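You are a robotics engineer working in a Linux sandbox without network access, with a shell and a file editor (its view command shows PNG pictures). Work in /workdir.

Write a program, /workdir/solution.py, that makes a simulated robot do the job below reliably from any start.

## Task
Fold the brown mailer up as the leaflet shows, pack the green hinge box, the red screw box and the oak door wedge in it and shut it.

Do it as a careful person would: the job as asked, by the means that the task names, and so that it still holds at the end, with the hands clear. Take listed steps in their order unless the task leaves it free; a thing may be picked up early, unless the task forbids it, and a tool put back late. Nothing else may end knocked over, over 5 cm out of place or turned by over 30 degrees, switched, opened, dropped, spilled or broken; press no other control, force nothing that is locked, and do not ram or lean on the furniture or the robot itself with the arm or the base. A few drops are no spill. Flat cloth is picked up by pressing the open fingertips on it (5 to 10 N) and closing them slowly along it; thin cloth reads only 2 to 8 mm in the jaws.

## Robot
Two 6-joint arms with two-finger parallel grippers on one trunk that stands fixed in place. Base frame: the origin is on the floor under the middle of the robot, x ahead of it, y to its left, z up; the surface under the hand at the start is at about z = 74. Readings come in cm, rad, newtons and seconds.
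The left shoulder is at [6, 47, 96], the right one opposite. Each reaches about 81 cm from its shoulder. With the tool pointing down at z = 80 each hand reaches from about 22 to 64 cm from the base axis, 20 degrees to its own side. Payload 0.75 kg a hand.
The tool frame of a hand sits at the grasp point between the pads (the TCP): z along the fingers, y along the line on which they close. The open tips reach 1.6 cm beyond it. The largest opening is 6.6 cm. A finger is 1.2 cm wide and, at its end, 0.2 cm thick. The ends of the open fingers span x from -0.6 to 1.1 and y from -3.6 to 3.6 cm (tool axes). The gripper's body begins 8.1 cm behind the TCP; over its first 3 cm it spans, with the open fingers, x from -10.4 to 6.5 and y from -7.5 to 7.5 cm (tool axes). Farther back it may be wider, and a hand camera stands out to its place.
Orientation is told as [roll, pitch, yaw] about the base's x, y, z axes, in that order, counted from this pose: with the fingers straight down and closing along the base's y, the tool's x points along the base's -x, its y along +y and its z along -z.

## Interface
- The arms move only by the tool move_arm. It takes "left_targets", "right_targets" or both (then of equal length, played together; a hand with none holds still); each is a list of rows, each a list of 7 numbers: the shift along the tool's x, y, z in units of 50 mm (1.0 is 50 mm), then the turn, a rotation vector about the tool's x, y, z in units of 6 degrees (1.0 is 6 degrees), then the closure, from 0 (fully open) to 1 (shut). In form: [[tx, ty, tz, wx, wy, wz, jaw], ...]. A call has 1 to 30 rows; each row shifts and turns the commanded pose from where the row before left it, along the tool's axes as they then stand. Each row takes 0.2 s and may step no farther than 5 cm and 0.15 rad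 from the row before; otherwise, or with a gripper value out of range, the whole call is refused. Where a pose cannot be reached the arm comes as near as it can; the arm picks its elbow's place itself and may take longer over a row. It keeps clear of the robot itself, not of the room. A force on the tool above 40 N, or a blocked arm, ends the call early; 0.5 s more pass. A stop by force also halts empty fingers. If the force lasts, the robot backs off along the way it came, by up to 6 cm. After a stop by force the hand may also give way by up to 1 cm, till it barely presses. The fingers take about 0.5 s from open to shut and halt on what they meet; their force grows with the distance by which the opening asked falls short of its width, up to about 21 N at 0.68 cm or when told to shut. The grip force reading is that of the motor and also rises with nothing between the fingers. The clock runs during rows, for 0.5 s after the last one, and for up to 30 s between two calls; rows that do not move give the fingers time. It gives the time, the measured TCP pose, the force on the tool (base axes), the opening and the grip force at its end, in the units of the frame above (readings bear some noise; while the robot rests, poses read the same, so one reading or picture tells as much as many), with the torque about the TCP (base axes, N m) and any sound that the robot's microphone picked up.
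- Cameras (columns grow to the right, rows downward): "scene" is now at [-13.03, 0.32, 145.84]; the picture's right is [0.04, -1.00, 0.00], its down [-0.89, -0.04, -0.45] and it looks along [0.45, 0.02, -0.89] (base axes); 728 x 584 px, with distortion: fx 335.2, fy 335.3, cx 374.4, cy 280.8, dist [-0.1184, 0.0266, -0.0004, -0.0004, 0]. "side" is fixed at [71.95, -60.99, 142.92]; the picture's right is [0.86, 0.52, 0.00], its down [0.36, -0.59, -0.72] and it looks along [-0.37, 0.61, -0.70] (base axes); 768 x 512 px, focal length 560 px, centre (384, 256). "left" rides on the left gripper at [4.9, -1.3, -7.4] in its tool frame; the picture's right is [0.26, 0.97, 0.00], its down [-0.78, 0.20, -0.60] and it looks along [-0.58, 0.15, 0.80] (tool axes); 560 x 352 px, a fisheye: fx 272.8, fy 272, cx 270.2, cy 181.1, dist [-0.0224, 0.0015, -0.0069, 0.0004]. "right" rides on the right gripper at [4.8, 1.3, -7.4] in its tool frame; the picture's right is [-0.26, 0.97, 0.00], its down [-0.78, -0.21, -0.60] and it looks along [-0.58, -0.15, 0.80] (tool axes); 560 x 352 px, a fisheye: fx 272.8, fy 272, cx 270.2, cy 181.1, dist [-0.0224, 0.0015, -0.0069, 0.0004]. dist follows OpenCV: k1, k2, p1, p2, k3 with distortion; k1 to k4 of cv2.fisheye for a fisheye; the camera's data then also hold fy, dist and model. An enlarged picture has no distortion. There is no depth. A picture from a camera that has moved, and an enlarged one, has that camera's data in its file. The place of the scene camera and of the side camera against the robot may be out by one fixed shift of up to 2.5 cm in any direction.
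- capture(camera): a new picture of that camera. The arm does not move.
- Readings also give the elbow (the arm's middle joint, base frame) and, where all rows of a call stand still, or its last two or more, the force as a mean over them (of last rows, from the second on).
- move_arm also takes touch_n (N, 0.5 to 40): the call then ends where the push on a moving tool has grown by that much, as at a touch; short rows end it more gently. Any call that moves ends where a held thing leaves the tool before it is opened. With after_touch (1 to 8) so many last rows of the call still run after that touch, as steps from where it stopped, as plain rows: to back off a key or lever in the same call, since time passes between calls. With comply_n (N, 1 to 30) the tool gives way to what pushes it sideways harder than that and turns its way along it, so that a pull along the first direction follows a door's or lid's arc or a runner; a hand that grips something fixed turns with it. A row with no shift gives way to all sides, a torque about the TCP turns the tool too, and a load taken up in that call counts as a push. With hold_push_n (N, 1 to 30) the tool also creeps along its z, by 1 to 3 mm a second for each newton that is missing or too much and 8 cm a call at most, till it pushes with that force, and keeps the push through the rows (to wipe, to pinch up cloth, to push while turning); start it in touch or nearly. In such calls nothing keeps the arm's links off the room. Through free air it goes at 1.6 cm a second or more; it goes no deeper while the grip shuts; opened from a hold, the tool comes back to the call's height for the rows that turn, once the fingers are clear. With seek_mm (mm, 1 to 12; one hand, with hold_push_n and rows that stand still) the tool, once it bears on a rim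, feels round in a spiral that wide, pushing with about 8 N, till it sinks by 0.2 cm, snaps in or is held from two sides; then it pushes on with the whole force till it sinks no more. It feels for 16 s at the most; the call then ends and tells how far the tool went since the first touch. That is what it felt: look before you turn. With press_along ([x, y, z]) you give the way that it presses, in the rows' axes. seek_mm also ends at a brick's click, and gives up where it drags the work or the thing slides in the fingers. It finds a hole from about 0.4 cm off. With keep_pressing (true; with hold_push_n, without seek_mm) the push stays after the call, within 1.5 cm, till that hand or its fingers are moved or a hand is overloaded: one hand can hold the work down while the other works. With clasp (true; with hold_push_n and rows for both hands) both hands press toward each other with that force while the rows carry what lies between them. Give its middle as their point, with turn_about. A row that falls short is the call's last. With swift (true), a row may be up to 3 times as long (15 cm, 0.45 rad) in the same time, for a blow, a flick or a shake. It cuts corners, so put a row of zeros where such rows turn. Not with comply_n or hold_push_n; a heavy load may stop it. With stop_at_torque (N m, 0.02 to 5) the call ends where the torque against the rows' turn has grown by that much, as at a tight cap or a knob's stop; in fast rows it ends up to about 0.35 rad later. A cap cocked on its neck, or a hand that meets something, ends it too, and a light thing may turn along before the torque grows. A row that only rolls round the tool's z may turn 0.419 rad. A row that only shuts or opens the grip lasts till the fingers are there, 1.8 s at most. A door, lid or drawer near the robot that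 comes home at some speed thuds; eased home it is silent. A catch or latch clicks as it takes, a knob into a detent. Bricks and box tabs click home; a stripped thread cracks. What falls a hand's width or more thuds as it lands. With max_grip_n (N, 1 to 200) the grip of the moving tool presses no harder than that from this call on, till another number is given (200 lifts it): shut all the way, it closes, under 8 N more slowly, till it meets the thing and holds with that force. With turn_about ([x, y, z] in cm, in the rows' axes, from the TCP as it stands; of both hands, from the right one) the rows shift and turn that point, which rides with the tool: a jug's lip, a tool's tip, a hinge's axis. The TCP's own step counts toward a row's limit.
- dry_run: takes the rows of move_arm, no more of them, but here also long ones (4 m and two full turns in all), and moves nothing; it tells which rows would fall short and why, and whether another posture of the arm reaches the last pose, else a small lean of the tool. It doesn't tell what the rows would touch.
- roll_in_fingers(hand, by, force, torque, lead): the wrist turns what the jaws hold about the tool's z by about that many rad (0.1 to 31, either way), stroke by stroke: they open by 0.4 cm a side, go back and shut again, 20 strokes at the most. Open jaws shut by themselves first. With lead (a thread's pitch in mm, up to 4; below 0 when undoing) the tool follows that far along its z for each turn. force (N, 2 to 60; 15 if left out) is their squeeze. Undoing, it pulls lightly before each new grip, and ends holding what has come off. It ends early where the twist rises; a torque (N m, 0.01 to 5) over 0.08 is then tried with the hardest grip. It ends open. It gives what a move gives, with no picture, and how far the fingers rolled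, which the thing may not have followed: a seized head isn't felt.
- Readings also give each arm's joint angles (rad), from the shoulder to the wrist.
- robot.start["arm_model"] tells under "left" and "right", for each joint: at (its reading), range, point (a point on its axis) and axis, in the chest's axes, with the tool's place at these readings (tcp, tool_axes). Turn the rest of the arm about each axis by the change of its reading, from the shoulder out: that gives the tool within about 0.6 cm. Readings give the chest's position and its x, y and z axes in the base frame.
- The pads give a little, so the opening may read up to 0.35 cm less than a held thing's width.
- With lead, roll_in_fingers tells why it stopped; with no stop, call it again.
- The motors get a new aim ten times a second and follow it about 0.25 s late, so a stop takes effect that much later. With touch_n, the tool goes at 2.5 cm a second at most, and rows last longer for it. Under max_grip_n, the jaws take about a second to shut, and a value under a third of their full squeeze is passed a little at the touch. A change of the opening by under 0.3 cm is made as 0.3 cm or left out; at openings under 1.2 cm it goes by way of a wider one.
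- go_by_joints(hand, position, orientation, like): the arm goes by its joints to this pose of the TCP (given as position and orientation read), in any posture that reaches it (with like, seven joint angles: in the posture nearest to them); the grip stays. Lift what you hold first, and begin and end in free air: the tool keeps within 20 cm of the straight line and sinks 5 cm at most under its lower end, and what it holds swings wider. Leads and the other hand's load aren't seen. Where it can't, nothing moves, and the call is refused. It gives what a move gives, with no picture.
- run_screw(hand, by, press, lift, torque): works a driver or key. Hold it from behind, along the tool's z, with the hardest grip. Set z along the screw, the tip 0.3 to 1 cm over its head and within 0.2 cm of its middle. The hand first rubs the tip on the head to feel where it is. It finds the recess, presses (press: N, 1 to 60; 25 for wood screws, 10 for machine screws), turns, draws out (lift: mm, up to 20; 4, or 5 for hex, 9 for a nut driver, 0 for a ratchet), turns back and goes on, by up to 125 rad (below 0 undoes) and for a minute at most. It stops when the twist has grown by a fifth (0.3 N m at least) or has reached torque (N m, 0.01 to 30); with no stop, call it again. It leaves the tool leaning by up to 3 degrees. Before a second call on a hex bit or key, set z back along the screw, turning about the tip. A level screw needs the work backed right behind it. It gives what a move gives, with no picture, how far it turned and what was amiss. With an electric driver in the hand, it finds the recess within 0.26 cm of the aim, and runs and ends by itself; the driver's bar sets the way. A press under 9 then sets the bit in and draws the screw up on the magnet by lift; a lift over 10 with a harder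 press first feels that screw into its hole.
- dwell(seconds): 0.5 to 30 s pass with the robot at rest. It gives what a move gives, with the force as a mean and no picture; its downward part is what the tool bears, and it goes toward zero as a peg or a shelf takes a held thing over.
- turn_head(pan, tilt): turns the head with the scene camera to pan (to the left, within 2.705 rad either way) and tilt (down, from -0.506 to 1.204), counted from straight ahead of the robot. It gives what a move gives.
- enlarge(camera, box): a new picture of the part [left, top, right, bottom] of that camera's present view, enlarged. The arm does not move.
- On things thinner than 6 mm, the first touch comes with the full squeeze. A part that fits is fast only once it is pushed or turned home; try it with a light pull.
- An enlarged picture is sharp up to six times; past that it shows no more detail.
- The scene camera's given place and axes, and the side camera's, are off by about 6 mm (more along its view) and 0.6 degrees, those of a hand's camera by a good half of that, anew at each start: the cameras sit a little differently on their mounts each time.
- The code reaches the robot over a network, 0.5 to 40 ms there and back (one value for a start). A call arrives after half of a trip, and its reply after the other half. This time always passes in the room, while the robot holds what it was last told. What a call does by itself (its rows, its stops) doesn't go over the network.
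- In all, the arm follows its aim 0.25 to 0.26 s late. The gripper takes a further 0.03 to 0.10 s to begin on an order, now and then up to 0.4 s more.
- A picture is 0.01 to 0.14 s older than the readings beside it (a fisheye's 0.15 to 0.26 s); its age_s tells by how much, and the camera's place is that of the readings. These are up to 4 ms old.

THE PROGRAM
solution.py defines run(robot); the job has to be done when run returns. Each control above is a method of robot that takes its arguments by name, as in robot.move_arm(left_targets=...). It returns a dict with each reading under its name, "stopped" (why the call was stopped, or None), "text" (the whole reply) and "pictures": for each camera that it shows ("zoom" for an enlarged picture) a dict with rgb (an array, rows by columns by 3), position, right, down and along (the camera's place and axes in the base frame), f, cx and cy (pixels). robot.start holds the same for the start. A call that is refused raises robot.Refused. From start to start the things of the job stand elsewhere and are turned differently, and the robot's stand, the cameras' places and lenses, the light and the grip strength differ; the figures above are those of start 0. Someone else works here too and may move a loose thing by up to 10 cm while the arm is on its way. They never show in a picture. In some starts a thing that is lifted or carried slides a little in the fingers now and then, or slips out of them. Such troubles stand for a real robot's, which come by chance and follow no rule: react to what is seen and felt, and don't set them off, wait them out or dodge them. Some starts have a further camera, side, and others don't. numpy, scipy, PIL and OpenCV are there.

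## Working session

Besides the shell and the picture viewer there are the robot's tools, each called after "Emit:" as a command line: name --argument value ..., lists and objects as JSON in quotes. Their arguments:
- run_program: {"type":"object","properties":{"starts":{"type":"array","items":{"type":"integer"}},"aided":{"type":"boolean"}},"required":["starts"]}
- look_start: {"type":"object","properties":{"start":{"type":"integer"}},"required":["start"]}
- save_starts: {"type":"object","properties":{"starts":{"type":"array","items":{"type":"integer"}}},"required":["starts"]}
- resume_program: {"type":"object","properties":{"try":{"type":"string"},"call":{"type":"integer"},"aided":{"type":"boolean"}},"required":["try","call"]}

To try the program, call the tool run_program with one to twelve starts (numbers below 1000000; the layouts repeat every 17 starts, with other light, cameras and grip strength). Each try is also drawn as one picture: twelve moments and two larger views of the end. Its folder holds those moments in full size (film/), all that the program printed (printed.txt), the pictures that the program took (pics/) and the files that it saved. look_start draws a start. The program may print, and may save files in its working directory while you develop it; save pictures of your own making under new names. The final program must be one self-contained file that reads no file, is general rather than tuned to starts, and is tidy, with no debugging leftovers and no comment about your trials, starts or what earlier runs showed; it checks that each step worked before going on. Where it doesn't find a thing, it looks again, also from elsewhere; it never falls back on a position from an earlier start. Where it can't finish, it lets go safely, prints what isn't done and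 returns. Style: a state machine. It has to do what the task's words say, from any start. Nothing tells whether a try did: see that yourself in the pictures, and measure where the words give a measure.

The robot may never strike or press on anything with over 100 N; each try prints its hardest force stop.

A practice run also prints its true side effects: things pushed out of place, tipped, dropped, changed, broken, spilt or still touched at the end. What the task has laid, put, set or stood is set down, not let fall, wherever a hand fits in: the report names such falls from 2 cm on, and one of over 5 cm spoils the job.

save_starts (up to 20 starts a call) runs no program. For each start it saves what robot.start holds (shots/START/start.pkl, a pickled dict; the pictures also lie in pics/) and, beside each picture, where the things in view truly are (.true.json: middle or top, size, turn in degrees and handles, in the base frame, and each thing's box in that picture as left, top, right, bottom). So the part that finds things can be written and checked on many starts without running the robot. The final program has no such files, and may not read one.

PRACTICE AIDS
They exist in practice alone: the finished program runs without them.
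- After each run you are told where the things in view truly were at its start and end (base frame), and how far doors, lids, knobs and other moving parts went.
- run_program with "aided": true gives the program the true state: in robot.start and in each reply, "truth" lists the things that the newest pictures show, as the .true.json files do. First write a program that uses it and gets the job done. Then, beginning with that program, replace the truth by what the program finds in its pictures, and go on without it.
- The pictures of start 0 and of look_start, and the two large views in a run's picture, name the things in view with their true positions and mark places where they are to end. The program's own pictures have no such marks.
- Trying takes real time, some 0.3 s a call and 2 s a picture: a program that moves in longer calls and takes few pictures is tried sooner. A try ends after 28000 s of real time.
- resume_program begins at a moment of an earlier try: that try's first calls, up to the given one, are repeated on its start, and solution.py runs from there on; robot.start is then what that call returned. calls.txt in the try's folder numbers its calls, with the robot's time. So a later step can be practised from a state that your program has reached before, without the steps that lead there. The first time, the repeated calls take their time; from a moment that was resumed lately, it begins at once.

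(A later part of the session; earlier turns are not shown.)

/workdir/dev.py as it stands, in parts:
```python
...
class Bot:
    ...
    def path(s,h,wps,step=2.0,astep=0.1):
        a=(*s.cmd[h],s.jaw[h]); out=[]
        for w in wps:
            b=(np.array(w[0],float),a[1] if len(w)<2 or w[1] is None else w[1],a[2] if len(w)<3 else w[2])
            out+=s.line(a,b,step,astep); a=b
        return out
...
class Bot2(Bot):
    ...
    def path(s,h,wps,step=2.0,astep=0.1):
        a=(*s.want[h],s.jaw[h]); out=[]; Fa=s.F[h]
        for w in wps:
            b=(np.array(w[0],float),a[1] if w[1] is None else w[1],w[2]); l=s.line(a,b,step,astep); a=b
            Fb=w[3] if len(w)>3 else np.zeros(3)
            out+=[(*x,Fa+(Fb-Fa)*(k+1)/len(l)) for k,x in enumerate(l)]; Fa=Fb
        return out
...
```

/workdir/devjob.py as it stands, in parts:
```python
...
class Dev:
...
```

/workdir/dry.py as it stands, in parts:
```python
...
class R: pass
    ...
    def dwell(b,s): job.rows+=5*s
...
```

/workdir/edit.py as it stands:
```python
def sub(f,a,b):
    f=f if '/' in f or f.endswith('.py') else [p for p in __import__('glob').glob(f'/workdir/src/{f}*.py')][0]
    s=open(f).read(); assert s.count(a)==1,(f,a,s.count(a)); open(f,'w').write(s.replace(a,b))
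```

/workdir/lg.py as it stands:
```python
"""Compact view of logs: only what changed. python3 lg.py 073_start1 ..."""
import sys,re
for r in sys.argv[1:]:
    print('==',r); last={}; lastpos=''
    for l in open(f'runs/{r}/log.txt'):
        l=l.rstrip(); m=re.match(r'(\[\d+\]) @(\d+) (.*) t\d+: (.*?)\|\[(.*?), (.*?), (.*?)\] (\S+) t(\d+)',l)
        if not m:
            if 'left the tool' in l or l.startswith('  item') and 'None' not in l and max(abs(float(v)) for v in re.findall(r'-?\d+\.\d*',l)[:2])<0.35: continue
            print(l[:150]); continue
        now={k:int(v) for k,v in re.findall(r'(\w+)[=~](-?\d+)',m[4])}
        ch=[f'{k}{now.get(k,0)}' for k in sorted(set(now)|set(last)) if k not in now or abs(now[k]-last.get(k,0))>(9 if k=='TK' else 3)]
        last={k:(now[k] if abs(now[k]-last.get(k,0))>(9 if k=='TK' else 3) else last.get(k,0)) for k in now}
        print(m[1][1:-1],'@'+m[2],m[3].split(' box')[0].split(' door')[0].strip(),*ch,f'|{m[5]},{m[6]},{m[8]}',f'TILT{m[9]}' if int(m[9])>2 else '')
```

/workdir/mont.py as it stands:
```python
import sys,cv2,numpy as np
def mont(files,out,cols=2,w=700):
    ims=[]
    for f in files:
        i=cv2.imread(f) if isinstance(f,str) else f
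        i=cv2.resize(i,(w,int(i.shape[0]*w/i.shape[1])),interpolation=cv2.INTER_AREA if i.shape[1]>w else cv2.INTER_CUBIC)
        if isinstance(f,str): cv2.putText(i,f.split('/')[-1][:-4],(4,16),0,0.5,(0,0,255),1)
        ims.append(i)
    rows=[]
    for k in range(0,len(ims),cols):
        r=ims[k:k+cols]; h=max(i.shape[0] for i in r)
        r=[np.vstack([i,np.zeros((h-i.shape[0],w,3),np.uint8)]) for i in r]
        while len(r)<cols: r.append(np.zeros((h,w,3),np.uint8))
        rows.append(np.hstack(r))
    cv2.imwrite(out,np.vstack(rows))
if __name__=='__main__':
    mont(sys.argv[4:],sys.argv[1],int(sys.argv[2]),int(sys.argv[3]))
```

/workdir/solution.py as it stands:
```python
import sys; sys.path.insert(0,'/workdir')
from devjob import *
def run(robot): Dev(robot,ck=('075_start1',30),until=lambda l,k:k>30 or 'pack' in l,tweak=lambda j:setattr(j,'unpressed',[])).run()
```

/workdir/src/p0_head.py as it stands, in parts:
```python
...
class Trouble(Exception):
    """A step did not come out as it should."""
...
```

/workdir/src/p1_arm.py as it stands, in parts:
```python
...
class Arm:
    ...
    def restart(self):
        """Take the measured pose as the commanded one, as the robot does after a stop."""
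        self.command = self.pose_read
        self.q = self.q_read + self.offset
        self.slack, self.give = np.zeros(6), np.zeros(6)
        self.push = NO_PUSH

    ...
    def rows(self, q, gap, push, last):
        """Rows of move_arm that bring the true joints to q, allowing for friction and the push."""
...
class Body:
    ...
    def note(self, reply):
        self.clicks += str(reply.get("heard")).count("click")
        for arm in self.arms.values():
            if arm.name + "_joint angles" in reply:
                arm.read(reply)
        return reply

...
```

```bash
cd /workdir && cat > /tmp/e.py <<'EOF'
from edit import sub
sub('p1','''    def note(self, reply):
        self.clicks''','''    def call(self, control, **arguments):
        """Use one of the robot's controls and take in its readings."""
        try:
            reply = getattr(self.robot, control)(**arguments)
        except self.robot.Refused as refusal:
            for arm in self.arms.values():
                arm.restart()
            raise Trouble(f"{control} was refused: {refusal}") from None
        self.clicks''')
sub('p1','''self.note(self.robot.move_arm(**{h + "_targets": r[k:k + 30] for h, r in rows.items()}, **options))''','''self.call("move_arm", **{hand + "_targets": rows[hand][k:k + 30] for hand in rows})''')
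sub('p1','''self.note(self.robot.dwell(seconds=seconds))''','''self.call("dwell", seconds=seconds)''')
sub('p1','''self.note(self.robot.capture(camera=camera))''','''self.call("capture", camera=camera)''')
sub('p1','''self.note(self.robot.enlarge(camera=camera, box=[int(v) for v in box]))''','''self.call("enlarge", camera=camera, box=[int(v) for v in box])''')
sub('p9','''self.body.note(self.body.robot.turn_head(pan=0.2 * (0, 1, -1)[tries % 3], tilt=0.95))''','''self.body.call("turn_head", pan=0.2 * (0, 1, -1)[tries % 3], tilt=0.95)''')
EOF
python3 /tmp/e.py 2>&1 || (cp /tmp/e.py ./_e.py && python3 _e.py); grep -n "options" src/*.py; grep -n "note" src/*.py *.py | head
```

```text
src/p1_arm.py:170:    def play(self, paths, **options):
src/p1_arm.py:197:            return self.play(rest | {hand: path[min(done, len(path) - 1):] for hand, path in paths.items()}, **options)
src/p1_arm.py:199:    def move(self, ways, step=2.0, turn_step=0.1, **options):
src/p1_arm.py:201:        self.play({hand: self.arms[hand].line(points, step, turn_step) for hand, points in ways.items()}, **options)
src/p1_arm.py:203:    def grip(self, hand, gap, **options):
src/p1_arm.py:205:        self.play({hand: [(arm.q, gap, arm.push)] * 2}, **options)
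src/p8_bench.py:58:    def move(self, spots, step=1.0, turn_step=0.1, frame=None, **options):
src/p8_bench.py:62:                       step, turn_step, **options)
src/p9_job.py:376:        arm, options = self.arms[hand], []
src/p9_job.py:383:                options.append((-min(room, 1), abs(lean), abs(q[5] - SIGN[hand]), way))
src/p9_job.py:384:        if not options:
src/p9_job.py:386:        return min(options, key=lambda option: option[:3])[3]
```

```bash
cd /workdir && sed -i 's/, \*\*options//g' src/p1_arm.py src/p8_bench.py && grep -n "options" src/p1* src/p8*; cat > dev_solution.py <<'EOF'
import sys; sys.path.insert(0,'/workdir')
from devjob import *
def run(robot): Dev(robot,quiet=True,until=lambda l,k:k>60).run()
EOF
cp dev_solution.py solution.py; export OMP_NUM_THREADS=1; cat dry.py | head -40; timeout 500 python3 dry.py 6 | tail -5
```

```text
"""Kinematic dry run of the states: python3 dry.py [dx dy dyaw] """
from harness import *
import time,traceback
from t6 import truth
class R: pass
def make(n=6,dev=(0,0,0),foot=62):
    r=R(); r.start=start_of(n); job=Job(r); job.worst={}; job.rows=0; job.Q={h:[] for h in HANDS}
    def play(b,paths,**kw):
        N=max(map(len,paths.values())); job.rows+=N+2.5
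        for k in sorted(set(range(0,N,2))|{N-1}):
            qs={h:paths[h][min(k,len(paths[h])-1)][0] if h in paths else b.arms[h].q for h in HANDS}
            gs={h:paths[h][min(k,len(paths[h])-1)][1] if h in paths else b.arms[h].gap for h in HANDS}
            for h in paths: job.Q[h].append(qs[h])
            for h in paths:
                a=b.arms[h]; push=paths[h][min(k,len(paths[h])-1)][2]; qc=qs[h]+a.chain(qs[h])[2][:3].T@push/100/JOINT_STIFFNESS+JOINT_SLACK*np.sign(a.chain(qs[h])[2][:3].T@push)
                for key,v in clear(b.arms,{h:qc},gs,None,foot).items():
                    if key[1]=='deck': job.worst[key]=min(job.worst.get(key,9),v)
            for key,v in clear(b.arms,qs,gs,None,foot).items(): job.worst[key]=min(job.worst.get(key,9),v)
        for h,p in paths.items(): a=b.arms[h]; a.q,a.gap,a.push=p[-1]; a.q_read=a.q; a.width=max(a.gap,job.w)
    job.w=0.2; Body.play=play; job.body.clicks=4
    def dwell(b,s): job.rows+=5*s
    Body.dwell=dwell; Sight.track=Sight.inspect=lambda s,m,*a:m
    def land(b,spots,frame=None): b.move({h:[s] for h,s in spots.items()},frame=frame); return spots
    Bench.land=land; job.sight.arm_errors={}
    T=truth(n); m=T['brown mailer']; job.room.mailer=Mailer(*m['centre'][:2],m['yaw']); job.room.leaflet_x=foot
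    job.first_place=Place(np.clip(foot-30.5,31.5,34.5)+dev[0],dev[1],-90+dev[2]); job.front_wall_place=Place(39.5+dev[0],dev[1],-90+dev[2]); S.SIDES_PLACE=Place(38.6+dev[0],dev[1],-90+dev[2]); S.SQUARE=-90+dev[2]
    job.items={i:Place(*T[i.name]['centre'][:2],T[i.name]['yaw']) for i in ITEMS}
    Job.find_items=lambda j:j.stand_aside(); Sight.hand=lambda s,h:None
    class TV:
        def __init__(s,*a): s.x=s.y=0
        def find(s,item,region): job.w=item.size[1]; return job.items[item]
    S.TopView=TV
    job.stand_aside(); return job
def go(job,quiet=False):
    while st:=job.next_state():
        name=st[0].__name__,*st[1:]; job.tries[name]+=1; job.worst={}; job.rows=0; job.Q={h:[] for h in HANDS}; t=time.time(); job.w=0.2; msg=''
        if job.tries[name]>3: break
        try: st[0](*st[1:]); job.inspect()
        except Trouble as e: msg='TROUBLE '+str(e)+' '+str([f.lineno for f in traceback.extract_tb(e.__traceback__) if 'p9' in f.filename])
        if name[0]=='set_aside': job.items[st[1]]=Place(*job.arms[LEFT if job.items[st[1]].y>0 else RIGHT].pose()[0][:1],43*np.sign(job.items[st[1]].y),0)
pack red screw box 28s cpu1.7 q4min 0.78  
fold_wings 29s cpu1.1 q4min 0.83  
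crease_tuck_flap 31s cpu0.9 q4min 0.73  
tuck_in 20s cpu0.9 q4min 0.73  
press_lid 23s cpu0.7 q4min 0.73  
```

Emit:
run_program --starts '[18,30,17,22,25,32]' --aided true

```text
start 18: the program ran to its end; ended at 628 s after 367 calls; force stops 0; side effects: none; picture: runs/081_start18/film.png
truly, at the start (base frame, cm): brown mailer middle [50.9, -0.6, 74.1], turned 88.0 degrees; green hinge box middle [43.8, 22.9, 74.9], turned -96.0 degrees; brown mailer inside top [50.5, -0.6, 74.3], turned 88.0 degrees; red screw box middle [30.9, -27.8, 74.9], turned -154.0 degrees; oak door wedge middle [52.3, -35.0, 74.9], turned 153.0 degrees; brown mailer right lid wing middle [33.7, 10.7, 74.1], turned to 0.0 degrees (shut 90.0, open 0.0); brown mailer right back ear middle [42.5, 11.4, 74.1], turned to 0.0 degrees (shut 90.0, open 0.0); brown mailer lid middle [33.4, -0.1, 74.1], turned to -0.0 degrees (shut 90.0, open 0.0); brown mailer tuck flap middle [25.2, 0.1, 74.1], turned to -0.0 degrees (shut 90.0, open 0.0); brown mailer left inner wall middle [50.3, -20.3, 74.1], turned to 0.0 degrees (shut 90.0, open 0.0); brown mailer back wall middle [42.1, -0.4, 74.1], turned to -0.0 degrees (shut 90.0, open 0.0); brown mailer left wall top middle [50.4, -16.8, 74.1], turned to 0.0 degrees (shut 90.0, open 0.0); brown mailer right outer wall middle [51.2, 12.1, 74.1], turned to -0.0 degrees (shut 90.0, open 0.0); brown mailer right wall top middle [51.3, 15.6, 74.1], turned to 0.0 degrees (shut 90.0, open 0.0); brown mailer left back ear middle [41.9, -12.1, 74.1], turned to 0.0 degrees (shut 90.0, open 0.0); brown mailer right inner wall middle [51.4, 19.0, 74.1], turned to 0.0 degrees (shut 90.0, open 0.0)
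truly, at the end (base frame, cm): brown mailer middle [39.0, 0.2, 74.1], turned -86.0 degrees; green hinge box middle [44.4, 41.2, 74.9], turned 0.0 degrees; brown mailer inside top [39.4, 0.2, 74.3], turned -86.0 degrees; red screw box middle [30.2, -41.9, 74.9], turned -180.0 degrees; oak door wedge middle [52.9, -42.1, 74.9], turned 179.0 degrees; brown mailer left inner wall middle [37.7, 19.8, 74.2], turned to 0.0 degrees (shut 90.0, open 0.0); brown mailer right inner wall middle [40.3, -19.4, 74.2], turned to 0.0 degrees (shut 90.0, open 0.0); brown mailer left wall top middle [38.0, 16.4, 74.2], turned to 0.6 degrees (shut 90.0, open 0.0); brown mailer right wall top middle [40.1, -16.0, 74.2], turned to 0.7 degrees (shut 90.0, open 0.0); brown mailer right front ear middle [31.1, -12.1, 74.2], turned to 0.0 degrees (shut 90.0, open 0.0); brown mailer left lid wing middle [47.1, 11.5, 85.3], turned to 2.3 degrees (shut 90.0, open 0.0); brown mailer left front ear middle [29.6, 11.4, 74.2], turned to 0.0 degrees (shut 90.0, open 0.0); brown mailer left outer wall middle [38.2, 12.9, 74.2], turned to 0.0 degrees (shut 90.0, open 0.0); brown mailer right outer wall middle [39.9, -12.5, 74.2], turned to 0.0 degrees (shut 90.0, open 0.0); brown mailer left back ear middle [45.0, 12.2, 77.1], turned to -18.1 degrees (shut 90.0, open 0.0); brown mailer right lid wing middle [48.6, -10.0, 85.3], turned to 0.4 degrees (shut 90.0, open 0.0)
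truly, parts that move: brown mailer right lid wing turns from 90 (shut) to 0 (open) degrees: 0 at the start, 0 to 0.4 on the way, 0.4 at the end; brown mailer right back ear turns from 90 (shut) to 0 (open) degrees: 0 at the start, -21.5 to 0.4 on the way, -21.4 at the end; brown mailer lid turns from 90 (shut) to 0 (open) degrees: -0 at the start, -44.3 to 3.4 on the way, -21.3 at the end; brown mailer tuck flap turns from 90 (shut) to 0 (open) degrees: -0 at the start, -0.1 to 0.5 on the way, -0.1 at the end; brown mailer left inner wall turns from 90 (shut) to 0 (open) degrees: 0 at the start, 0 to 0.1 on the way, 0 at the end; brown mailer back wall turns from 90 (shut) to 0 (open) degrees: -0 at the start, -0.1 to 150.3 on the way, 83.6 at the end; brown mailer left wall top turns from 90 (shut) to 0 (open) degrees: 0 at the start, 0 to 0.7 on the way, 0.6 at the end; brown mailer right outer wall turns from 90 (shut) to 0 (open) degrees: -0 at the start, -0 to 0.2 on the way, 0 at the end

start 30: the program ran to its end; ended at 1298 s after 701 calls; force stops 0; side effects: none; picture: runs/081_start30/film.png
truly, at the start (base frame, cm): brown mailer middle [41.3, 3.1, 74.1], turned 33.0 degrees; green hinge box middle [38.4, 38.8, 74.9], turned 142.0 degrees; brown mailer inside top [41.0, 3.5, 74.3], turned 33.0 degrees; red screw box middle [38.4, -31.0, 74.9], turned 125.0 degrees; oak door wedge middle [54.3, -29.0, 74.9], turned -35.0 degrees; brown mailer left front ear middle [36.1, -10.6, 74.1], turned to -0.0 degrees (shut 90.0, open 0.0); brown mailer left inner wall middle [24.8, -7.6, 74.1], turned to -0.0 degrees (shut 90.0, open 0.0); brown mailer left wall top middle [27.7, -5.7, 74.1], turned to -0.0 degrees (shut 90.0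, open 0.0); brown mailer left back ear middle [26.7, 4.0, 74.1], turned to 0.0 degrees (shut 90.0, open 0.0); brown mailer left outer wall middle [30.6, -3.8, 74.1], turned to -0.0 degrees (shut 90.0, open 0.0); brown mailer left lid wing middle [22.7, 11.9, 74.1], turned to -0.0 degrees (shut 90.0, open 0.0); brown mailer back wall middle [36.4, 10.5, 74.1], turned to -0.0 degrees (shut 90.0, open 0.0); brown mailer lid middle [31.7, 17.7, 74.1], turned to -0.0 degrees (shut 90.0, open 0.0); brown mailer front wall middle [46.0, -4.2, 74.1], turned to 0.0 degrees (shut 90.0, open 0.0); brown mailer tuck flap middle [27.2, 24.7, 74.1], turned to -0.0 degrees (shut 90.0, open 0.0); brown mailer right lid wing middle [40.7, 23.7, 74.1], turned to 0.0 degrees (shut 90.0, open 0.0)
truly, at the end (base frame, cm): brown mailer middle [38.7, -0.5, 74.1], turned -102.0 degrees; green hinge box middle [40.8, 3.8, 75.2], turned -12.0 degrees; brown mailer inside top [39.0, -0.6, 74.3], turned -102.0 degrees; red screw box middle [38.9, -1.3, 75.2], turned -12.0 degrees; oak door wedge middle [37.8, -5.9, 75.2], turned 169.0 degrees; brown mailer right wall top middle [36.8, -9.6, 80.5], turned to 88.2 degrees (shut 90.0, open 0.0); brown mailer right outer wall middle [36.7, -9.9, 77.3], turned to 89.6 degrees (shut 90.0, open 0.0); brown mailer left wall top middle [40.5, 8.6, 80.5], turned to 88.1 degrees (shut 90.0, open 0.0); brown mailer left front ear middle [37.4, 9.2, 77.2], turned to 89.5 degrees (shut 90.0, open 0.0); brown mailer right front ear middle [33.7, -8.9, 77.2], turned to 89.5 degrees (shut 90.0, open 0.0); brown mailer right inner wall middle [36.9, -9.2, 77.4], turned to 91.9 degrees (shut 90.0, open 0.0); brown mailer right back ear middle [39.8, -10.2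, 77.1], turned to 89.5 degrees (shut 90.0, open 0.0); brown mailer right lid wing middle [37.1, -8.9, 77.9], turned to 88.3 degrees (shut 90.0, open 0.0); brown mailer left outer wall middle [40.6, 8.9, 77.3], turned to 89.6 degrees (shut 90.0, open 0.0); brown mailer left inner wall middle [40.4, 8.2, 77.4], turned to 91.3 degrees (shut 90.0, open 0.0); brown mailer left lid wing middle [40.5, 7.8, 77.9], turned to 89.0 degrees (shut 90.0, open 0.0)
truly, parts that move: brown mailer left front ear turns from 90 (shut) to 0 (open) degrees: -0 at the start, -24.3 to 148.5 on the way, 89.5 at the end; brown mailer left inner wall turns from 90 (shut) to 0 (open) degrees: -0 at the start, -0 to 109.9 on the way, 91.3 at the end; brown mailer left wall top turns from 90 (shut) to 0 (open) degrees: -0 at the start, -0 to 89.6 on the way, 88.1 at the end; brown mailer left back ear turns from 90 (shut) to 0 (open) degrees: 0 at the start, -33.8 to 154 on the way, 89.5 at the end; brown mailer left outer wall turns from 90 (shut) to 0 (open) degrees: -0 at the start, -0 to 90.4 on the way, 89.6 at the end; brown mailer left lid wing turns from 90 (shut) to 0 (open) degrees: -0 at the start, -14.5 to 90.3 on the way, 89 at the end; brown mailer back wall turns from 90 (shut) to 0 (open) degrees: -0 at the start, -0.1 to 149.6 on the way, 90.9 at the end; brown mailer lid turns from 90 (shut) to 0 (open) degrees: -0 at the start, -44.2 to 91.5 on the way, 91.5 at the end

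start 17: the program ran to its end; ended at 1156 s after 628 calls; force stops 0; side effects: none; picture: runs/081_start17/film.png
truly, at the start (base frame, cm): brown mailer middle [31.9, -11.5, 74.1], turned -119.0 degrees; green hinge box middle [45.2, 24.6, 74.9], turned 116.0 degrees; brown mailer inside top [32.3, -11.7, 74.3], turned -119.0 degrees; red screw box middle [30.0, -34.5, 74.9], turned 57.0 degrees; oak door wedge middle [49.8, -36.7, 74.9], turned -179.0 degrees; brown mailer left wall top middle [39.9, 2.7, 74.1], turned to 0.0 degrees (shut 90.0, open 0.0); brown mailer left front ear middle [30.1, 3.0, 74.1], turned to -0.0 degrees (shut 90.0, open 0.0); brown mailer left outer wall middle [38.2, -0.4, 74.1], turned to -0.0 degrees (shut 90.0, open 0.0); brown mailer left inner wall middle [41.6, 5.6, 74.1], turned to 0.0 degrees (shut 90.0, open 0.0); brown mailer left back ear middle [45.2, -5.5, 74.1], turned to 0.0 degrees (shut 90.0, open 0.0); brown mailer front wall middle [24.3, -7.2, 74.1], turned to 0.0 degrees (shut 90.0, open 0.0); brown mailer right lid wing middle [41.9, -29.5, 74.1], turned to 0.0 degrees (shut 90.0, open 0.0); brown mailer right back ear middle [33.7, -26.0, 74.1], turned to 0.0 degrees (shut 90.0, open 0.0); brown mailer back wall middle [39.6, -15.8, 74.1], turned to -0.0 degrees (shut 90.0, open 0.0); brown mailer right wall top middle [23.9, -25.6, 74.1], turned to 0.0 degrees (shut 90.0, open 0.0); brown mailer right inner wall middle [22.3, -28.6, 74.1], turned to 0.0 degrees (shut 90.0, open 0.0)
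truly, at the end (base frame, cm): brown mailer middle [36.7, -0.7, 74.1], turned -91.0 degrees; green hinge box middle [37.4, 4.1, 75.2], turned 0.0 degrees; brown mailer inside top [37.1, -0.7, 74.3], turned -91.0 degrees; red screw box middle [36.8, -1.5, 75.2], turned 0.0 degrees; oak door wedge middle [37.1, -6.0, 75.2], turned -1.0 degrees; brown mailer right wall top middle [36.6, -10.0, 80.5], turned to 87.8 degrees (shut 90.0, open 0.0); brown mailer right front ear middle [33.4, -10.0, 77.2], turned to 89.5 degrees (shut 90.0, open 0.0); brown mailer right outer wall middle [36.6, -10.3, 77.3], turned to 89.6 degrees (shut 90.0, open 0.0); brown mailer right inner wall middle [36.6, -9.7, 77.4], turned to 92.2 degrees (shut 90.0, open 0.0); brown mailer right lid wing middle [36.7, -9.3, 77.9], turned to 88.4 degrees (shut 90.0, open 0.0); brown mailer left wall top middle [36.8, 8.5, 80.5], turned to 88.1 degrees (shut 90.0, open 0.0); brown mailer right back ear middle [39.7, -10.0, 77.1], turned to 89.5 degrees (shut 90.0, open 0.0); brown mailer left front ear middle [33.6, 8.6, 77.2], turned to 89.5 degrees (shut 90.0, open 0.0); brown mailer left outer wall middle [36.8, 8.9, 77.3], turned to 89.6 degrees (shut 90.0, open 0.0); brown mailer left inner wall middle [36.8, 8.2, 77.4], turned to 91.3 degrees (shut 90.0, open 0.0); brown mailer left lid wing middle [36.9, 7.8, 77.9], turned to 89.0 degrees (shut 90.0, open 0.0)
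truly, parts that move: brown mailer left wall top turns from 90 (shut) to 0 (open) degrees: 0 at the start, -0.1 to 88.7 on the way, 88.1 at the end; brown mailer left front ear turns from 90 (shut) to 0 (open) degrees: -0 at the start, -21.3 to 148.1 on the way, 89.5 at the end; brown mailer left outer wall turns from 90 (shut) to 0 (open) degrees: -0 at the start, -0.1 to 90.4 on the way, 89.6 at the end; brown mailer left inner wall turns from 90 (shut) to 0 (open) degrees: 0 at the start, 0 to 109.4 on the way, 91.3 at the end; brown mailer left back ear turns from 90 (shut) to 0 (open) degrees: 0 at the start, -28 to 153.8 on the way, 89.5 at the end; brown mailer front wall turns from 90 (shut) to 0 (open) degrees: 0 at the start, 0 to 144.2 on the way, 89.4 at the end; brown mailer right lid wing turns from 90 (shut) to 0 (open) degrees: 0 at the start, 0 to 90.5 on the way, 88.4 at the end; brown mailer right back ear turns from 90 (shut) to 0 (open) degrees: 0 at the start, -16.6 to 153.8 on the way, 89.5 at the end

start 22: the program ran to its end; ended at 1126 s after 620 calls; force stops 0; side effects: none; picture: runs/081_start22/film.png
truly, at the start (base frame, cm): brown mailer middle [29.8, -7.0, 74.1], turned -79.0 degrees; green hinge box middle [30.5, 29.2, 74.9], turned -118.0 degrees; brown mailer inside top [30.2, -6.9, 74.3], turned -79.0 degrees; red screw box middle [37.9, -42.3, 74.9], turned -9.0 degrees; oak door wedge middle [25.5, -35.6, 74.9], turned 133.0 degrees; brown mailer left outer wall middle [27.4, 5.5, 74.1], turned to -0.0 degrees (shut 90.0, open 0.0); brown mailer left wall top middle [26.7, 8.9, 74.1], turned to 0.0 degrees (shut 90.0, open 0.0); brown mailer left back ear middle [36.1, 6.1, 74.1], turned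 to 0.0 degrees (shut 90.0, open 0.0); brown mailer left inner wall middle [26.1, 12.3, 74.1], turned to 0.0 degrees (shut 90.0, open 0.0); brown mailer left front ear middle [19.1, 2.9, 74.1], turned to -0.0 degrees (shut 90.0, open 0.0); brown mailer back wall middle [38.4, -5.4, 74.1], turned to -0.0 degrees (shut 90.0, open 0.0); brown mailer front wall middle [21.1, -8.6, 74.1], turned to 0.0 degrees (shut 90.0, open 0.0); brown mailer left lid wing middle [44.9, 6.8, 74.1], turned to 0.0 degrees (shut 90.0, open 0.0); brown mailer right inner wall middle [33.4, -26.3, 74.1], turned to 0.0 degrees (shut 90.0, open 0.0); brown mailer lid middle [46.9, -3.8, 74.1], turned to -0.0 degrees (shut 90.0, open 0.0); brown mailer right wall top middle [32.8, -23.0, 74.1], turned to 0.0 degrees (shut 90.0, open 0.0)
truly, at the end (base frame, cm): brown mailer middle [36.1, -1.4, 74.1], turned -91.0 degrees; green hinge box middle [37.1, 3.2, 75.2], turned 179.0 degrees; brown mailer inside top [36.5, -1.4, 74.3], turned -91.0 degrees; red screw box middle [36.3, -2.6, 75.2], turned 179.0 degrees; oak door wedge middle [36.7, -7.0, 75.2], turned 1.0 degrees; brown mailer right wall top middle [36.0, -10.7, 80.5], turned to 88.7 degrees (shut 90.0, open 0.0); brown mailer right front ear middle [32.8, -10.7, 77.2], turned to 89.5 degrees (shut 90.0, open 0.0); brown mailer right outer wall middle [36.0, -11.0, 77.3], turned to 89.6 degrees (shut 90.0, open 0.0); brown mailer right inner wall middle [36.0, -10.4, 77.4], turned to 91.3 degrees (shut 90.0, open 0.0); brown mailer right lid wing middle [36.1, -10.0, 77.9], turned to 88.3 degrees (shut 90.0, open 0.0); brown mailer left wall top middle [36.2, 7.8, 80.5], turned to 87.4 degrees (shut 90.0, open 0.0); brown mailer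 right back ear middle [39.1, -10.7, 77.1], turned to 89.5 degrees (shut 90.0, open 0.0); brown mailer left front ear middle [33.0, 7.9, 77.2], turned to 89.5 degrees (shut 90.0, open 0.0); brown mailer left outer wall middle [36.2, 8.2, 77.3], turned to 89.6 degrees (shut 90.0, open 0.0); brown mailer left inner wall middle [36.2, 7.4, 77.4], turned to 92.0 degrees (shut 90.0, open 0.0); brown mailer left lid wing middle [36.3, 7.0, 77.9], turned to 89.0 degrees (shut 90.0, open 0.0)
truly, parts that move: brown mailer left outer wall turns from 90 (shut) to 0 (open) degrees: -0 at the start, -0 to 90.4 on the way, 89.6 at the end; brown mailer left wall top turns from 90 (shut) to 0 (open) degrees: 0 at the start, -0.1 to 90.2 on the way, 87.4 at the end; brown mailer left back ear turns from 90 (shut) to 0 (open) degrees: 0 at the start, -32.6 to 153.8 on the way, 89.5 at the end; brown mailer left inner wall turns from 90 (shut) to 0 (open) degrees: 0 at the start, -0.1 to 108.4 on the way, 92 at the end; brown mailer left front ear turns from 90 (shut) to 0 (open) degrees: -0 at the start, -31.8 to 152.5 on the way, 89.5 at the end; brown mailer back wall turns from 90 (shut) to 0 (open) degrees: -0 at the start, -0.3 to 149.3 on the way, 91 at the end; brown mailer front wall turns from 90 (shut) to 0 (open) degrees: 0 at the start, 0 to 147.9 on the way, 89.3 at the end; brown mailer left lid wing turns from 90 (shut) to 0 (open) degrees: 0 at the start, -13.1 to 90.7 on the way, 89 at the end

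start 25: the program ran to its end; ended at 228 s after 150 calls; force stops 0; side effects: none; picture: runs/081_start25/film.png
truly, at the start (base frame, cm): brown mailer middle [30.6, -17.4, 74.1], turned -56.0 degrees; green hinge box middle [29.1, 25.2, 74.9], turned 167.0 degrees; brown mailer inside top [30.9, -17.2, 74.3], turned -56.0 degrees; red screw box middle [41.7, -42.2, 74.9], turned 121.0 degrees; oak door wedge middle [29.1, -48.5, 74.9], turned 144.0 degrees; brown mailer left back ear middle [31.1, -2.8, 74.1], turned to 0.0 degrees (shut 90.0, open 0.0); brown mailer left outer wall middle [23.4, -6.9, 74.1], turned to -0.0 degrees (shut 90.0, open 0.0); brown mailer left wall top middle [21.4, -4.0, 74.1], turned to 0.0 degrees (shut 90.0, open 0.0); brown mailer left inner wall middle [19.5, -1.2, 74.1], turned to 0.0 degrees (shut 90.0, open 0.0); brown mailer left lid wing middle [38.9, 1.4, 74.1], turned to 0.0 degrees (shut 90.0, open 0.0); brown mailer back wall middle [37.9, -12.4, 74.1], turned to -0.0 degrees (shut 90.0, open 0.0); brown mailer left front ear middle [16.8, -12.6, 74.1], turned to -0.0 degrees (shut 90.0, open 0.0); brown mailer lid middle [45.0, -7.5, 74.1], turned to -0.0 degrees (shut 90.0, open 0.0); brown mailer front wall middle [23.4, -22.3, 74.1], turned to 0.0 degrees (shut 90.0, open 0.0); brown mailer tuck flap middle [51.8, -2.8, 74.1], turned to -0.0 degrees (shut 90.0, open 0.0); brown mailer right front ear middle [30.1, -32.0, 74.1], turned to -0.0 degrees (shut 90.0, open 0.0)
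truly, at the end (base frame, cm): brown mailer middle [30.6, -17.4, 74.1], turned -56.0 degrees; green hinge box middle [26.0, 19.9, 74.9], turned 164.0 degrees; brown mailer inside top [30.9, -17.2, 74.3], turned -56.0 degrees; red screw box middle [41.7, -42.2, 74.9], turned 121.0 degrees; oak door wedge middle [29.1, -48.5, 74.9], turned 144.0 degrees; brown mailer right front ear middle [30.1, -32.0, 74.1], turned to -0.0 degrees (shut 90.0, open 0.0); brown mailer right inner wall middle [41.7, -33.6, 74.1], turned to 0.0 degrees (shut 90.0, open 0.0); brown mailer right wall top middle [39.8, -30.8, 74.1], turned to 0.0 degrees (shut 90.0, open 0.0); brown mailer right outer wall middle [37.8, -27.9, 74.1], turned to -0.0 degrees (shut 90.0, open 0.0); brown mailer front wall middle [23.4, -22.3, 74.1], turned to 0.0 degrees (shut 90.0, open 0.0); brown mailer right back ear middle [44.4, -22.2, 74.1], turned to 0.0 degrees (shut 90.0, open 0.0); brown mailer back wall middle [37.9, -12.4, 74.1], turned to -0.0 degrees (shut 90.0, open 0.0); brown mailer left front ear middle [16.8, -12.6, 74.1], turned to -0.0 degrees (shut 90.0, open 0.0); brown mailer right lid wing middle [51.1, -16.4, 74.1], turned to 0.0 degrees (shut 90.0, open 0.0)
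truly, parts that move: brown mailer left back ear turns from 90 (shut) to 0 (open) degrees: 0 at the start, 0 to 0 on the way, 0 at the end; brown mailer left outer wall turns from 90 (shut) to 0 (open) degrees: -0 at the start, -0 to -0 on the way, -0 at the end; brown mailer left wall top turns from 90 (shut) to 0 (open) degrees: 0 at the start, 0 to 0 on the way, 0 at the end; brown mailer left inner wall turns from 90 (shut) to 0 (open) degrees: 0 at the start, 0 to 0 on the way, 0 at the end; brown mailer left lid wing turns from 90 (shut) to 0 (open) degrees: 0 at the start, 0 to 0 on the way, 0 at the end; brown mailer back wall turns from 90 (shut) to 0 (open) degrees: -0 at the start, -0 to -0 on the way, -0 at the end; brown mailer left front ear turns from 90 (shut) to 0 (open) degrees: -0 at the start, -0 to -0 on the way, -0 at the end; brown mailer lid turns from 90 (shut) to 0 (open) degrees: -0 at the start, -0 to -0 on the way, -0 at the end

start 32: the program ran to its end; ended at 1212 s after 647 calls; force stops 0; side effects: none; picture: runs/081_start32/film.png
truly, at the start (base frame, cm): brown mailer middle [35.2, 7.9, 74.1], turned 147.0 degrees; green hinge box middle [34.0, 33.8, 74.9], turned 51.0 degrees; brown mailer inside top [35.0, 7.6, 74.3], turned 147.0 degrees; red screw box middle [32.0, -36.4, 74.9], turned -125.0 degrees; oak door wedge middle [46.5, -27.6, 74.9], turned -62.0 degrees; brown mailer left lid wing middle [34.6, -12.6, 74.1], turned to 0.0 degrees (shut 90.0, open 0.0); brown mailer lid middle [25.6, -6.6, 74.1], turned to -0.0 degrees (shut 90.0, open 0.0); brown mailer left back ear middle [40.2, -5.8, 74.1], turned to 0.0 degrees (shut 90.0, open 0.0); brown mailer tuck flap middle [21.0, -13.5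, 74.1], turned to -0.0 degrees (shut 90.0, open 0.0); brown mailer back wall middle [30.3, 0.6, 74.1], turned to -0.0 degrees (shut 90.0, open 0.0); brown mailer front wall middle [40.0, 15.3, 74.1], turned to 0.0 degrees (shut 90.0, open 0.0); brown mailer right outer wall middle [24.6, 15.0, 74.1], turned to -0.0 degrees (shut 90.0, open 0.0); brown mailer right front ear middle [30.2, 21.6, 74.1], turned to -0.0 degrees (shut 90.0, open 0.0); brown mailer left outer wall middle [45.8, 0.9, 74.1], turned to -0.0 degrees (shut 90.0, open 0.0); brown mailer right wall top middle [21.6, 16.9, 74.1], turned to -0.0 degrees (shut 90.0, open 0.0); brown mailer left wall top middle [48.7, -1.0, 74.1], turned to 0.0 degrees (shut 90.0, open 0.0)
truly, at the end (base frame, cm): brown mailer middle [37.5, -0.8, 74.1], turned -90.0 degrees; green hinge box middle [38.2, 3.7, 75.2], turned 1.0 degrees; brown mailer inside top [37.9, -0.8, 74.3], turned -90.0 degrees; red screw box middle [38.1, -1.7, 75.2], turned 180.0 degrees; oak door wedge middle [37.7, -6.3, 75.2], turned 178.0 degrees; brown mailer right wall top middle [37.4, -10.1, 80.5], turned to 88.5 degrees (shut 90.0, open 0.0); brown mailer right front ear middle [34.3, -10.0, 77.2], turned to 89.5 degrees (shut 90.0, open 0.0); brown mailer right outer wall middle [37.4, -10.4, 77.3], turned to 89.6 degrees (shut 90.0, open 0.0); brown mailer right inner wall middle [37.4, -9.7, 77.4], turned to 91.3 degrees (shut 90.0, open 0.0); brown mailer right lid wing middle [37.6, -9.3, 77.9], turned to 88.5 degrees (shut 90.0, open 0.0); brown mailer left wall top middle [37.5, 8.5, 80.5], turned to 87.6 degrees (shut 90.0, open 0.0); brown mailer right back ear middle [40.5, -10.1, 77.1], turned to 89.5 degrees (shut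 90.0, open 0.0); brown mailer left front ear middle [34.3, 8.5, 77.2], turned to 89.5 degrees (shut 90.0, open 0.0); brown mailer left outer wall middle [37.5, 8.8, 77.3], turned to 89.6 degrees (shut 90.0, open 0.0); brown mailer left inner wall middle [37.5, 8.1, 77.4], turned to 91.8 degrees (shut 90.0, open 0.0); brown mailer left lid wing middle [37.6, 7.7, 77.9], turned to 89.0 degrees (shut 90.0, open 0.0)
truly, parts that move: brown mailer left lid wing turns from 90 (shut) to 0 (open) degrees: 0 at the start, -14.1 to 91.4 on the way, 89 at the end; brown mailer lid turns from 90 (shut) to 0 (open) degrees: -0 at the start, -43.8 to 91.5 on the way, 91.5 at the end; brown mailer left back ear turns from 90 (shut) to 0 (open) degrees: 0 at the start, -31.2 to 151.2 on the way, 89.5 at the end; brown mailer tuck flap turns from 90 (shut) to 0 (open) degrees: -0 at the start, -1.1 to 111 on the way, 88.1 at the end; brown mailer back wall turns from 90 (shut) to 0 (open) degrees: -0 at the start, -0.1 to 149 on the way, 90.9 at the end; brown mailer front wall turns from 90 (shut) to 0 (open) degrees: 0 at the start, 0 to 147.3 on the way, 89.3 at the end; brown mailer right outer wall turns from 90 (shut) to 0 (open) degrees: -0 at the start, -0 to 90.4 on the way, 89.6 at the end; brown mailer right front ear turns from 90 (shut) to 0 (open) degrees: -0 at the start, -29.9 to 148.5 on the way, 89.5 at the end
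```

```bash
cd /workdir && python3 lg.py 081_start18 081_start25
```

```text
== 081_start18
0 @0 survey |51.4,-1.6,88 
  cal [0.39 0.26 0.69] [-0.3  0.1  0.2 -0.9 -0.7  0.4] [ 0.5 -0.   0.4 -1.2 -2.9  0.9]
1 @4 calibrate |51.3,-0.3,89 
2 @89 set_aside green hinge |51.3,-0.4,89 
3 @110 set_aside oak |51.3,-0.3,89 
4 @131 set_aside red screw |51.3,-0.3,89 
5 @152 place_blank |44.2,-4.6,38 
6 @170 place_blank lI13 |42.1,-5.7,-1 
fold_ear: the left arm has no posture for the next step
7 @188 fold_ear right front |42.1,-5.7,-1 
fold_ear: the left arm has no posture for the next step
8 @197 fold_ear right front lI4 lO-4 |42.1,-5.7,-1 
9 @206 place_blank lI0 lO0 |37.4,-3.9,-39 
10 @224 place_blank |35.6,-0.9,-83 
11 @237 place_blank |34.7,-0.3,-88 
12 @250 lift_wing lW16 |34.7,-0.2,-88 
13 @266 raise_lid B52 TK15 lW-2 |34.6,0.0,-87 
14 @288 slide_blank |39.1,0.6,-87 
15 @300 fold_back_wall B86 TK-2 lBE-18 lid-22 rBE-21 |39.1,0.8,-86 
16 @318 fold_ear right front |39.2,0.7,-86 
17 @334 fold_ear right front |39.3,0.6,-86 
18 @350 fold_ear right front |39.4,0.4,-86 
Not done: ('fold_ear', 'right', 'front')
== 081_start25
0 @0 survey |30.5,-16.8,-55 
  cal [-0.46  0.09  0.05] [ 1.   0.3  0.  -3.2  1.2  2.3] [-0.9 -0.3  0.5  2.3  1.3 -1.4]
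1 @4 calibrate |30.2,-17.3,-56 
  item green hinge box None
set_aside: the green hinge box is not under the hand
2 @89 set_aside green hinge |30.1,-17.3,-56 
  item green hinge box None
set_aside: the green hinge box is not under the hand
3 @101 set_aside green hinge |30.2,-17.3,-56 
  item green hinge box None
set_aside: the green hinge box is not under the hand
4 @113 set_aside green hinge |30.2,-17.3,-56 
  item green hinge box None
set_aside: the green hinge box is not under the hand
5 @125 set_aside green hinge |30.1,-17.3,-56 
  item green hinge box None
set_aside: the green hinge box is not under the hand
6 @137 set_aside green hinge |30.2,-17.3,-56 
Not done: ('set_aside', Item(name='green hinge box', colour='green', size=(8.2, 4.2, 1.8, 1.8), slot=-4.6))
```

```bash
cd /workdir && python3 lg.py 081_start30 081_start17 081_start22 081_start32
```

```text
== 081_start30
0 @0 survey |39.7,4.0,33 
  cal [ 0.4   0.33 -0.16] [-0.4 -0.   0.4 -0.1 -1.2  0. ] [-2.  -0.7  0.3  6.7 -1.2 -0. ]
1 @4 calibrate |41.7,3.5,33 
2 @89 set_aside oak lW4 |41.7,3.5,33 
3 @110 set_aside red screw lBE-6 |41.7,3.4,33 
4 @131 place_blank lBE1 lFE-8 |39.8,-5.0,-15 
5 @149 place_blank lFE9 lW-1 |38.2,-3.5,-60 
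6 @167 place_blank lFE-2 |35.2,-0.2,-86 
7 @180 lift_wing lW32 |35.4,0.1,-87 
8 @196 raise_lid B49 lBE-3 lW-4 |35.3,0.5,-86 
9 @218 slide_blank |39.0,0.4,-87 
10 @230 fold_back_wall B85 lBE-18 lW3 lid-21 rBE-19 |38.9,0.7,-86 
lift_front_wall: the fingertips did not meet what they should
11 @249 lift_front_wall |39.0,0.6,-86 
12 @264 lift_front_wall F10 |39.8,0.4,-87 
13 @282 lift_front_wall |40.9,-0.0,-91 
14 @300 fold_front_wall F86 lFE-10 rFE-18 |41.5,-0.3,-95 
15 @316 slide_blank B81 |39.1,-0.1,-92 
16 @328 fold_ear right front rFE91 |39.3,-0.2,-91 
17 @344 fold_ear right back B85 rBE95 |39.3,-0.3,-91 
18 @360 fold_ear left front lFE88 |39.5,-0.3,-92 
19 @376 fold_ear left back lBE91 lFE92 |39.6,-0.1,-92 
20 @392 square_walls lFE87 |39.6,0.3,-91 
21 @412 curl_side left lFE81 lI5 |39.7,0.5,-91 
22 @428 square_walls |39.6,0.6,-90 
23 @448 raise_side left lO36 |39.8,0.9,-91 
24 @464 curl_side right rFE84 rI8 |39.9,0.8,-90 
25 @480 raise_side right rO36 |40.0,0.6,-90 
   * 503 heard click, click
   * 507 heard click, click
26 @496 roll_sides B89 lFE90 lI88 lO89 lT79 rBE90 rFE90 rI89 rO89 rT79 |39.1,0.3,-89 
27 @515 press_ridge left lI94 lT89 rI95 |39.1,0.3,-89 
28 @525 press_ridge right rT88 |39.1,0.2,-89 
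29 @535 pack green hinge lI90 rI90 |39.1,0.2,-89 
30 @558 pack oak |39.2,0.4,-89 
31 @582 pack red screw |39.2,0.4,-89 
32 @606 fold_wings lW88 lid44 rW82 |36.3,-0.9,-90 
crease_tuck_flap: the jaws hold no card
  SIGHT [0.06 0.07 0.27] lW94/87
33 @622 crease_tuck_flap lW94 lid40 |36.5,-0.9,-90 
34 @637 crease_tuck_flap TK43 |36.8,-0.8,-90 
35 @654 tuck_in lW90 lid69 |38.9,-0.3,-101 
36 @673 tuck_in TK104 lid75 |38.9,-0.3,-102 
37 @687 press_lid TK88 lid87 rW89 |39.1,-0.2,-102 
== 081_start17
0 @0 survey |31.2,-12.0,-119 
  cal [-0.43 -0.   -0.19] [ 0.  -0.3  0.3  0.6  0.7  1.3] [ 0.6  0.2 -0.2 -1.9  1.4 -1.7]
1 @4 calibrate |31.5,-11.5,-120 
2 @89 set_aside green hinge |31.5,-11.5,-119 
3 @110 set_aside red screw |31.5,-11.5,-120 
4 @132 place_blank |32.2,-1.0,-93 
5 @145 lift_wing lW9 |32.3,-1.0,-93 
6 @162 lift_wing lW33 |32.1,-1.1,-93 
7 @179 raise_lid B49 TK15 lW-3 |32.0,-0.9,-92 
8 @202 slide_blank TK-13 |39.2,0.3,-90 
9 @214 fold_back_wall B86 TK4 lBE-14 lW6 lid-24 rBE-16 |38.9,0.7,-88 
10 @234 lift_front_wall F4 TK-12 lW0 lid-20 |39.6,0.7,-91 
11 @251 lift_front_wall F28 |40.0,1.0,-92 
12 @267 fold_front_wall B81 F85 lFE-9 rFE-12 |40.8,0.7,-97 
13 @283 slide_blank |39.2,-0.1,-92 
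  SIGHT [-0.08  0.05  0.33] lW-1/6
14 @295 fold_ear right front F79 rFE90 |40.0,0.2,-87 
15 @311 slide_blank |39.0,0.1,-88 
16 @323 fold_ear right back B86 TK2 lW5 rBE94 |39.0,-0.1,-89 
17 @339 fold_ear left front F86 lFE81 |39.3,0.1,-89 
18 @356 fold_ear left back lBE90 lid-24 |39.3,0.2,-89 
19 @372 square_walls |39.5,0.9,-90 
20 @393 curl_side left lI8 lW0 |39.5,0.9,-90 
21 @409 raise_side left lO37 |39.6,1.0,-90 
22 @426 curl_side right rI8 |39.7,1.0,-90 
23 @442 raise_side right rO37 |39.8,0.8,-90 
   * 465 heard click, click
   * 469 heard click, click
24 @458 roll_sides B91 F90 lFE90 lI69 lO89 lT79 rBE90 rI93 rO90 rT78 |39.2,0.3,-89 
25 @477 press_ridge left lI93 lT89 lW5 |39.2,0.3,-89 
26 @487 press_ridge right rT88 |39.2,0.4,-89 
27 @497 pack green hinge |39.2,0.3,-89 
28 @521 pack oak |39.2,0.3,-89 
29 @544 pack red screw |39.2,0.3,-89 
30 @567 fold_wings lW83 lid42 rW88 |36.1,-1.0,-90 
31 @583 crease_tuck_flap TK49 |36.2,-1.0,-90 
  SIGHT [-0.14  0.01  0.48] lW80/89
32 @600 tuck_in TK96 lid72 |36.2,-0.8,-91 
33 @614 press_lid TK84 lW88 lid88 |36.2,-0.7,-90 
== 081_start22
0 @0 survey |30.0,-5.9,-79 
  cal [0.37 0.22 0.47] [-0.2 -0.1  0.  -1.1  0.7  1.8] [ 0.8  0.1  0.1 -0.7 -2.9 -1.1]
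1 @4 calibrate |30.2,-6.8,-79 
set_aside: the jaws missed the green hinge box
2 @89 set_aside green hinge |30.2,-6.8,-79 
3 @104 set_aside green hinge |30.2,-6.8,-78 
4 @128 set_aside oak |30.2,-6.8,-79 
5 @149 place_blank |33.5,-0.2,-87 
6 @163 lift_wing lW16 |33.5,-0.1,-87 
7 @180 raise_lid B50 TK10 lW-3 |33.1,-0.3,-85 
8 @202 slide_blank TK-9 |39.1,0.4,-87 
9 @215 fold_back_wall B86 TK3 lBE-16 lW2 lid-23 rBE-19 |38.8,0.5,-86 
10 @233 lift_front_wall F17 |39.6,0.7,-88 
11 @250 fold_front_wall F88 TK-9 lFE-15 rFE-17 |40.1,0.6,-91 
12 @267 slide_blank B82 |38.7,0.1,-89 
13 @279 fold_ear right front rFE86 |38.8,-0.0,-89 
14 @295 fold_ear right back B86 TK5 rBE91 |38.9,-0.1,-89 
15 @312 fold_ear left front lFE86 |39.1,0.0,-90 
16 @328 fold_ear left back lBE91 rFE81 |39.2,0.2,-90 
17 @344 square_walls |39.2,0.6,-89 
18 @364 curl_side left lI6 rFE87 |39.3,0.7,-89 
19 @380 raise_side left lO39 rFE81 |39.3,0.7,-89 
20 @396 curl_side right rI7 |39.4,0.7,-89 
21 @412 raise_side right rO36 |39.6,0.5,-89 
   * 437 heard click, click
22 @429 roll_sides lFE90 lI49 lO50 lT51 rFE90 rI94 rO90 rT80 |40.1,0.5,-89 
   * 455 heard click, click
23 @445 roll_sides B91 lI84 lO89 lT80 |38.7,-0.2,-89 
24 @467 press_ridge left lT88 |38.6,-0.2,-89 
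25 @477 press_ridge right lI89 rT89 |38.6,-0.2,-89 
26 @487 pack green hinge rI90 |38.7,-0.2,-89 
27 @511 pack oak |38.7,-0.2,-89 
28 @535 pack red screw |38.7,-0.2,-89 
  SIGHT [-0.03  0.03  0.4 ] lW81/88
29 @559 fold_wings lW81 lid44 rW84 |36.3,-1.2,-90 
30 @575 crease_tuck_flap TK50 lid40 |36.4,-1.2,-90 
31 @592 tuck_in TK102 lid71 |36.4,-1.1,-90 
32 @606 press_lid TK84 lW89 lid88 rW88 |36.4,-1.2,-90 
== 081_start32
0 @0 survey |36.5,8.9,146 
  cal [-0.62 -0.08 -0.25] [-0.9 -0.4 -0.2  4.2  1.8 -2.7] [-0.5 -0.2  0.1  1.3  2.5 -2. ]
1 @4 calibrate rBE9 |34.6,7.8,147 
2 @89 set_aside green hinge rBE20 rW7 |34.6,7.8,147 
3 @110 set_aside oak |34.6,7.8,147 
4 @131 place_blank rBE1 rW1 |39.5,5.6,-175 
5 @149 place_blank |37.8,4.0,-137 
6 @167 place_blank |35.8,0.7,-97 
7 @180 place_blank |34.6,0.1,-92 
8 @193 lift_wing lW11 |34.6,0.1,-91 
9 @209 raise_lid B50 lW-2 |34.5,0.3,-90 
10 @231 slide_blank B45 |39.2,0.5,-89 
11 @243 fold_back_wall B85 lBE-14 lW2 lid-24 rBE-18 |39.0,0.8,-88 
12 @261 lift_front_wall F20 |40.2,1.1,-91 
13 @277 fold_front_wall F87 lFE-14 rFE-14 |40.8,1.2,-94 
14 @293 slide_blank |39.1,0.4,-91 
15 @305 fold_ear right front lW-3 rFE90 |39.5,0.3,-89 
16 @322 fold_ear right back rBE97 |39.4,0.1,-91 
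17 @338 fold_ear left front lFE89 |39.5,0.1,-92 
18 @354 fold_ear left back lBE90 |39.6,0.3,-91 
19 @370 square_walls |39.4,0.6,-90 
20 @390 curl_side left lFE84 lI6 |39.5,0.6,-90 
21 @406 raise_side left lO37 rFE86 |39.6,0.8,-90 
22 @422 curl_side right rFE81 rI7 |39.7,0.7,-90 
23 @439 raise_side right rO37 |39.9,0.6,-90 
   * 464 heard click, click
24 @456 roll_sides B89 lFE90 lI56 lO48 lT47 rBE90 rFE90 rI86 rO90 rT79 |40.3,0.4,-90 
   * 482 heard click, click
25 @472 roll_sides F91 lI94 lO89 lT79 lW1 |38.5,-0.1,-89 
26 @494 press_ridge left lT88 rI94 |38.5,-0.1,-89 
27 @504 press_ridge right rT88 |38.5,-0.1,-89 
28 @514 pack green hinge lI90 rI90 |38.6,-0.1,-89 
29 @538 pack oak |38.6,-0.0,-89 
30 @562 pack red screw |38.6,-0.1,-89 
31 @586 fold_wings lW89 lid37 rW90 |36.5,-1.1,-90 
32 @602 crease_tuck_flap TK45 |36.7,-1.1,-90 
33 @619 tuck_in TK101 lid75 |36.7,-1.0,-90 
34 @633 press_lid TK83 lid87 |36.7,-1.0,-90 
```

```bash
cd /workdir && cat ob.py; ls runs/081_start25 | head -50; cat runs/081_start25/calls.txt | sed -n 86,104p | cut -c1-150
```

```text
"""Show recorded pictures: python3 ob.py out.png cols width run/obs_file:cam ..."""
from harness import *
import glob,subprocess
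fs=[]
for k,a in enumerate(sys.argv[4:]):
    r,step,cam=a.split(':')
    for f in sorted(glob.glob(f'runs/{r}/obs_{int(step):02d}_*.pkl'))[::-1]:
        d=pickle.load(open(f,'rb'))
        if cam in d['cams']: open(f'v/_ob{k}.png','wb').write(d['cams'][cam][0]['rgb'].tobytes()); cv2.imwrite(f'v/_ob{k}.png',cv2.imread(f'v/_ob{k}.png')[...,::-1]); fs.append(f'v/_ob{k}.png'); break
subprocess.run(['python3','mont.py',*sys.argv[1:4],*fs])
calls.txt
ck_00.pkl
ck_01.pkl
ck_02.pkl
ck_03.pkl
ck_04.pkl
ck_05.pkl
ck_06.pkl
film
film.png
log.txt
moves.txt
obs_00_001.pkl
obs_01_002.pkl
obs_01_003.pkl
obs_01_004.pkl
obs_02_005.pkl
obs_02_006.pkl
obs_03_007.pkl
obs_03_008.pkl
obs_04_009.pkl
obs_04_010.pkl
obs_05_011.pkl
obs_05_012.pkl
obs_06_013.pkl
obs_06_014.pkl
out.txt
pics
printed.txt
solution.py
86 134.3 s dwell
87 134.4 s capture
88 134.4 s capture
89 134.5 s enlarge
90 140.6 s move_arm
91 141.6 s dwell
92 141.7 s capture
93 143.0 s move_arm
94 144.3 s move_arm
95 145.5 s move_arm
96 146.8 s move_arm
97 150.1 s move_arm
98 151.2 s dwell
99 151.2 s capture
100 151.3 s capture
101 151.3 s enlarge
102 157.7 s move_arm
103 158.8 s dwell
104 158.8 s capture
```

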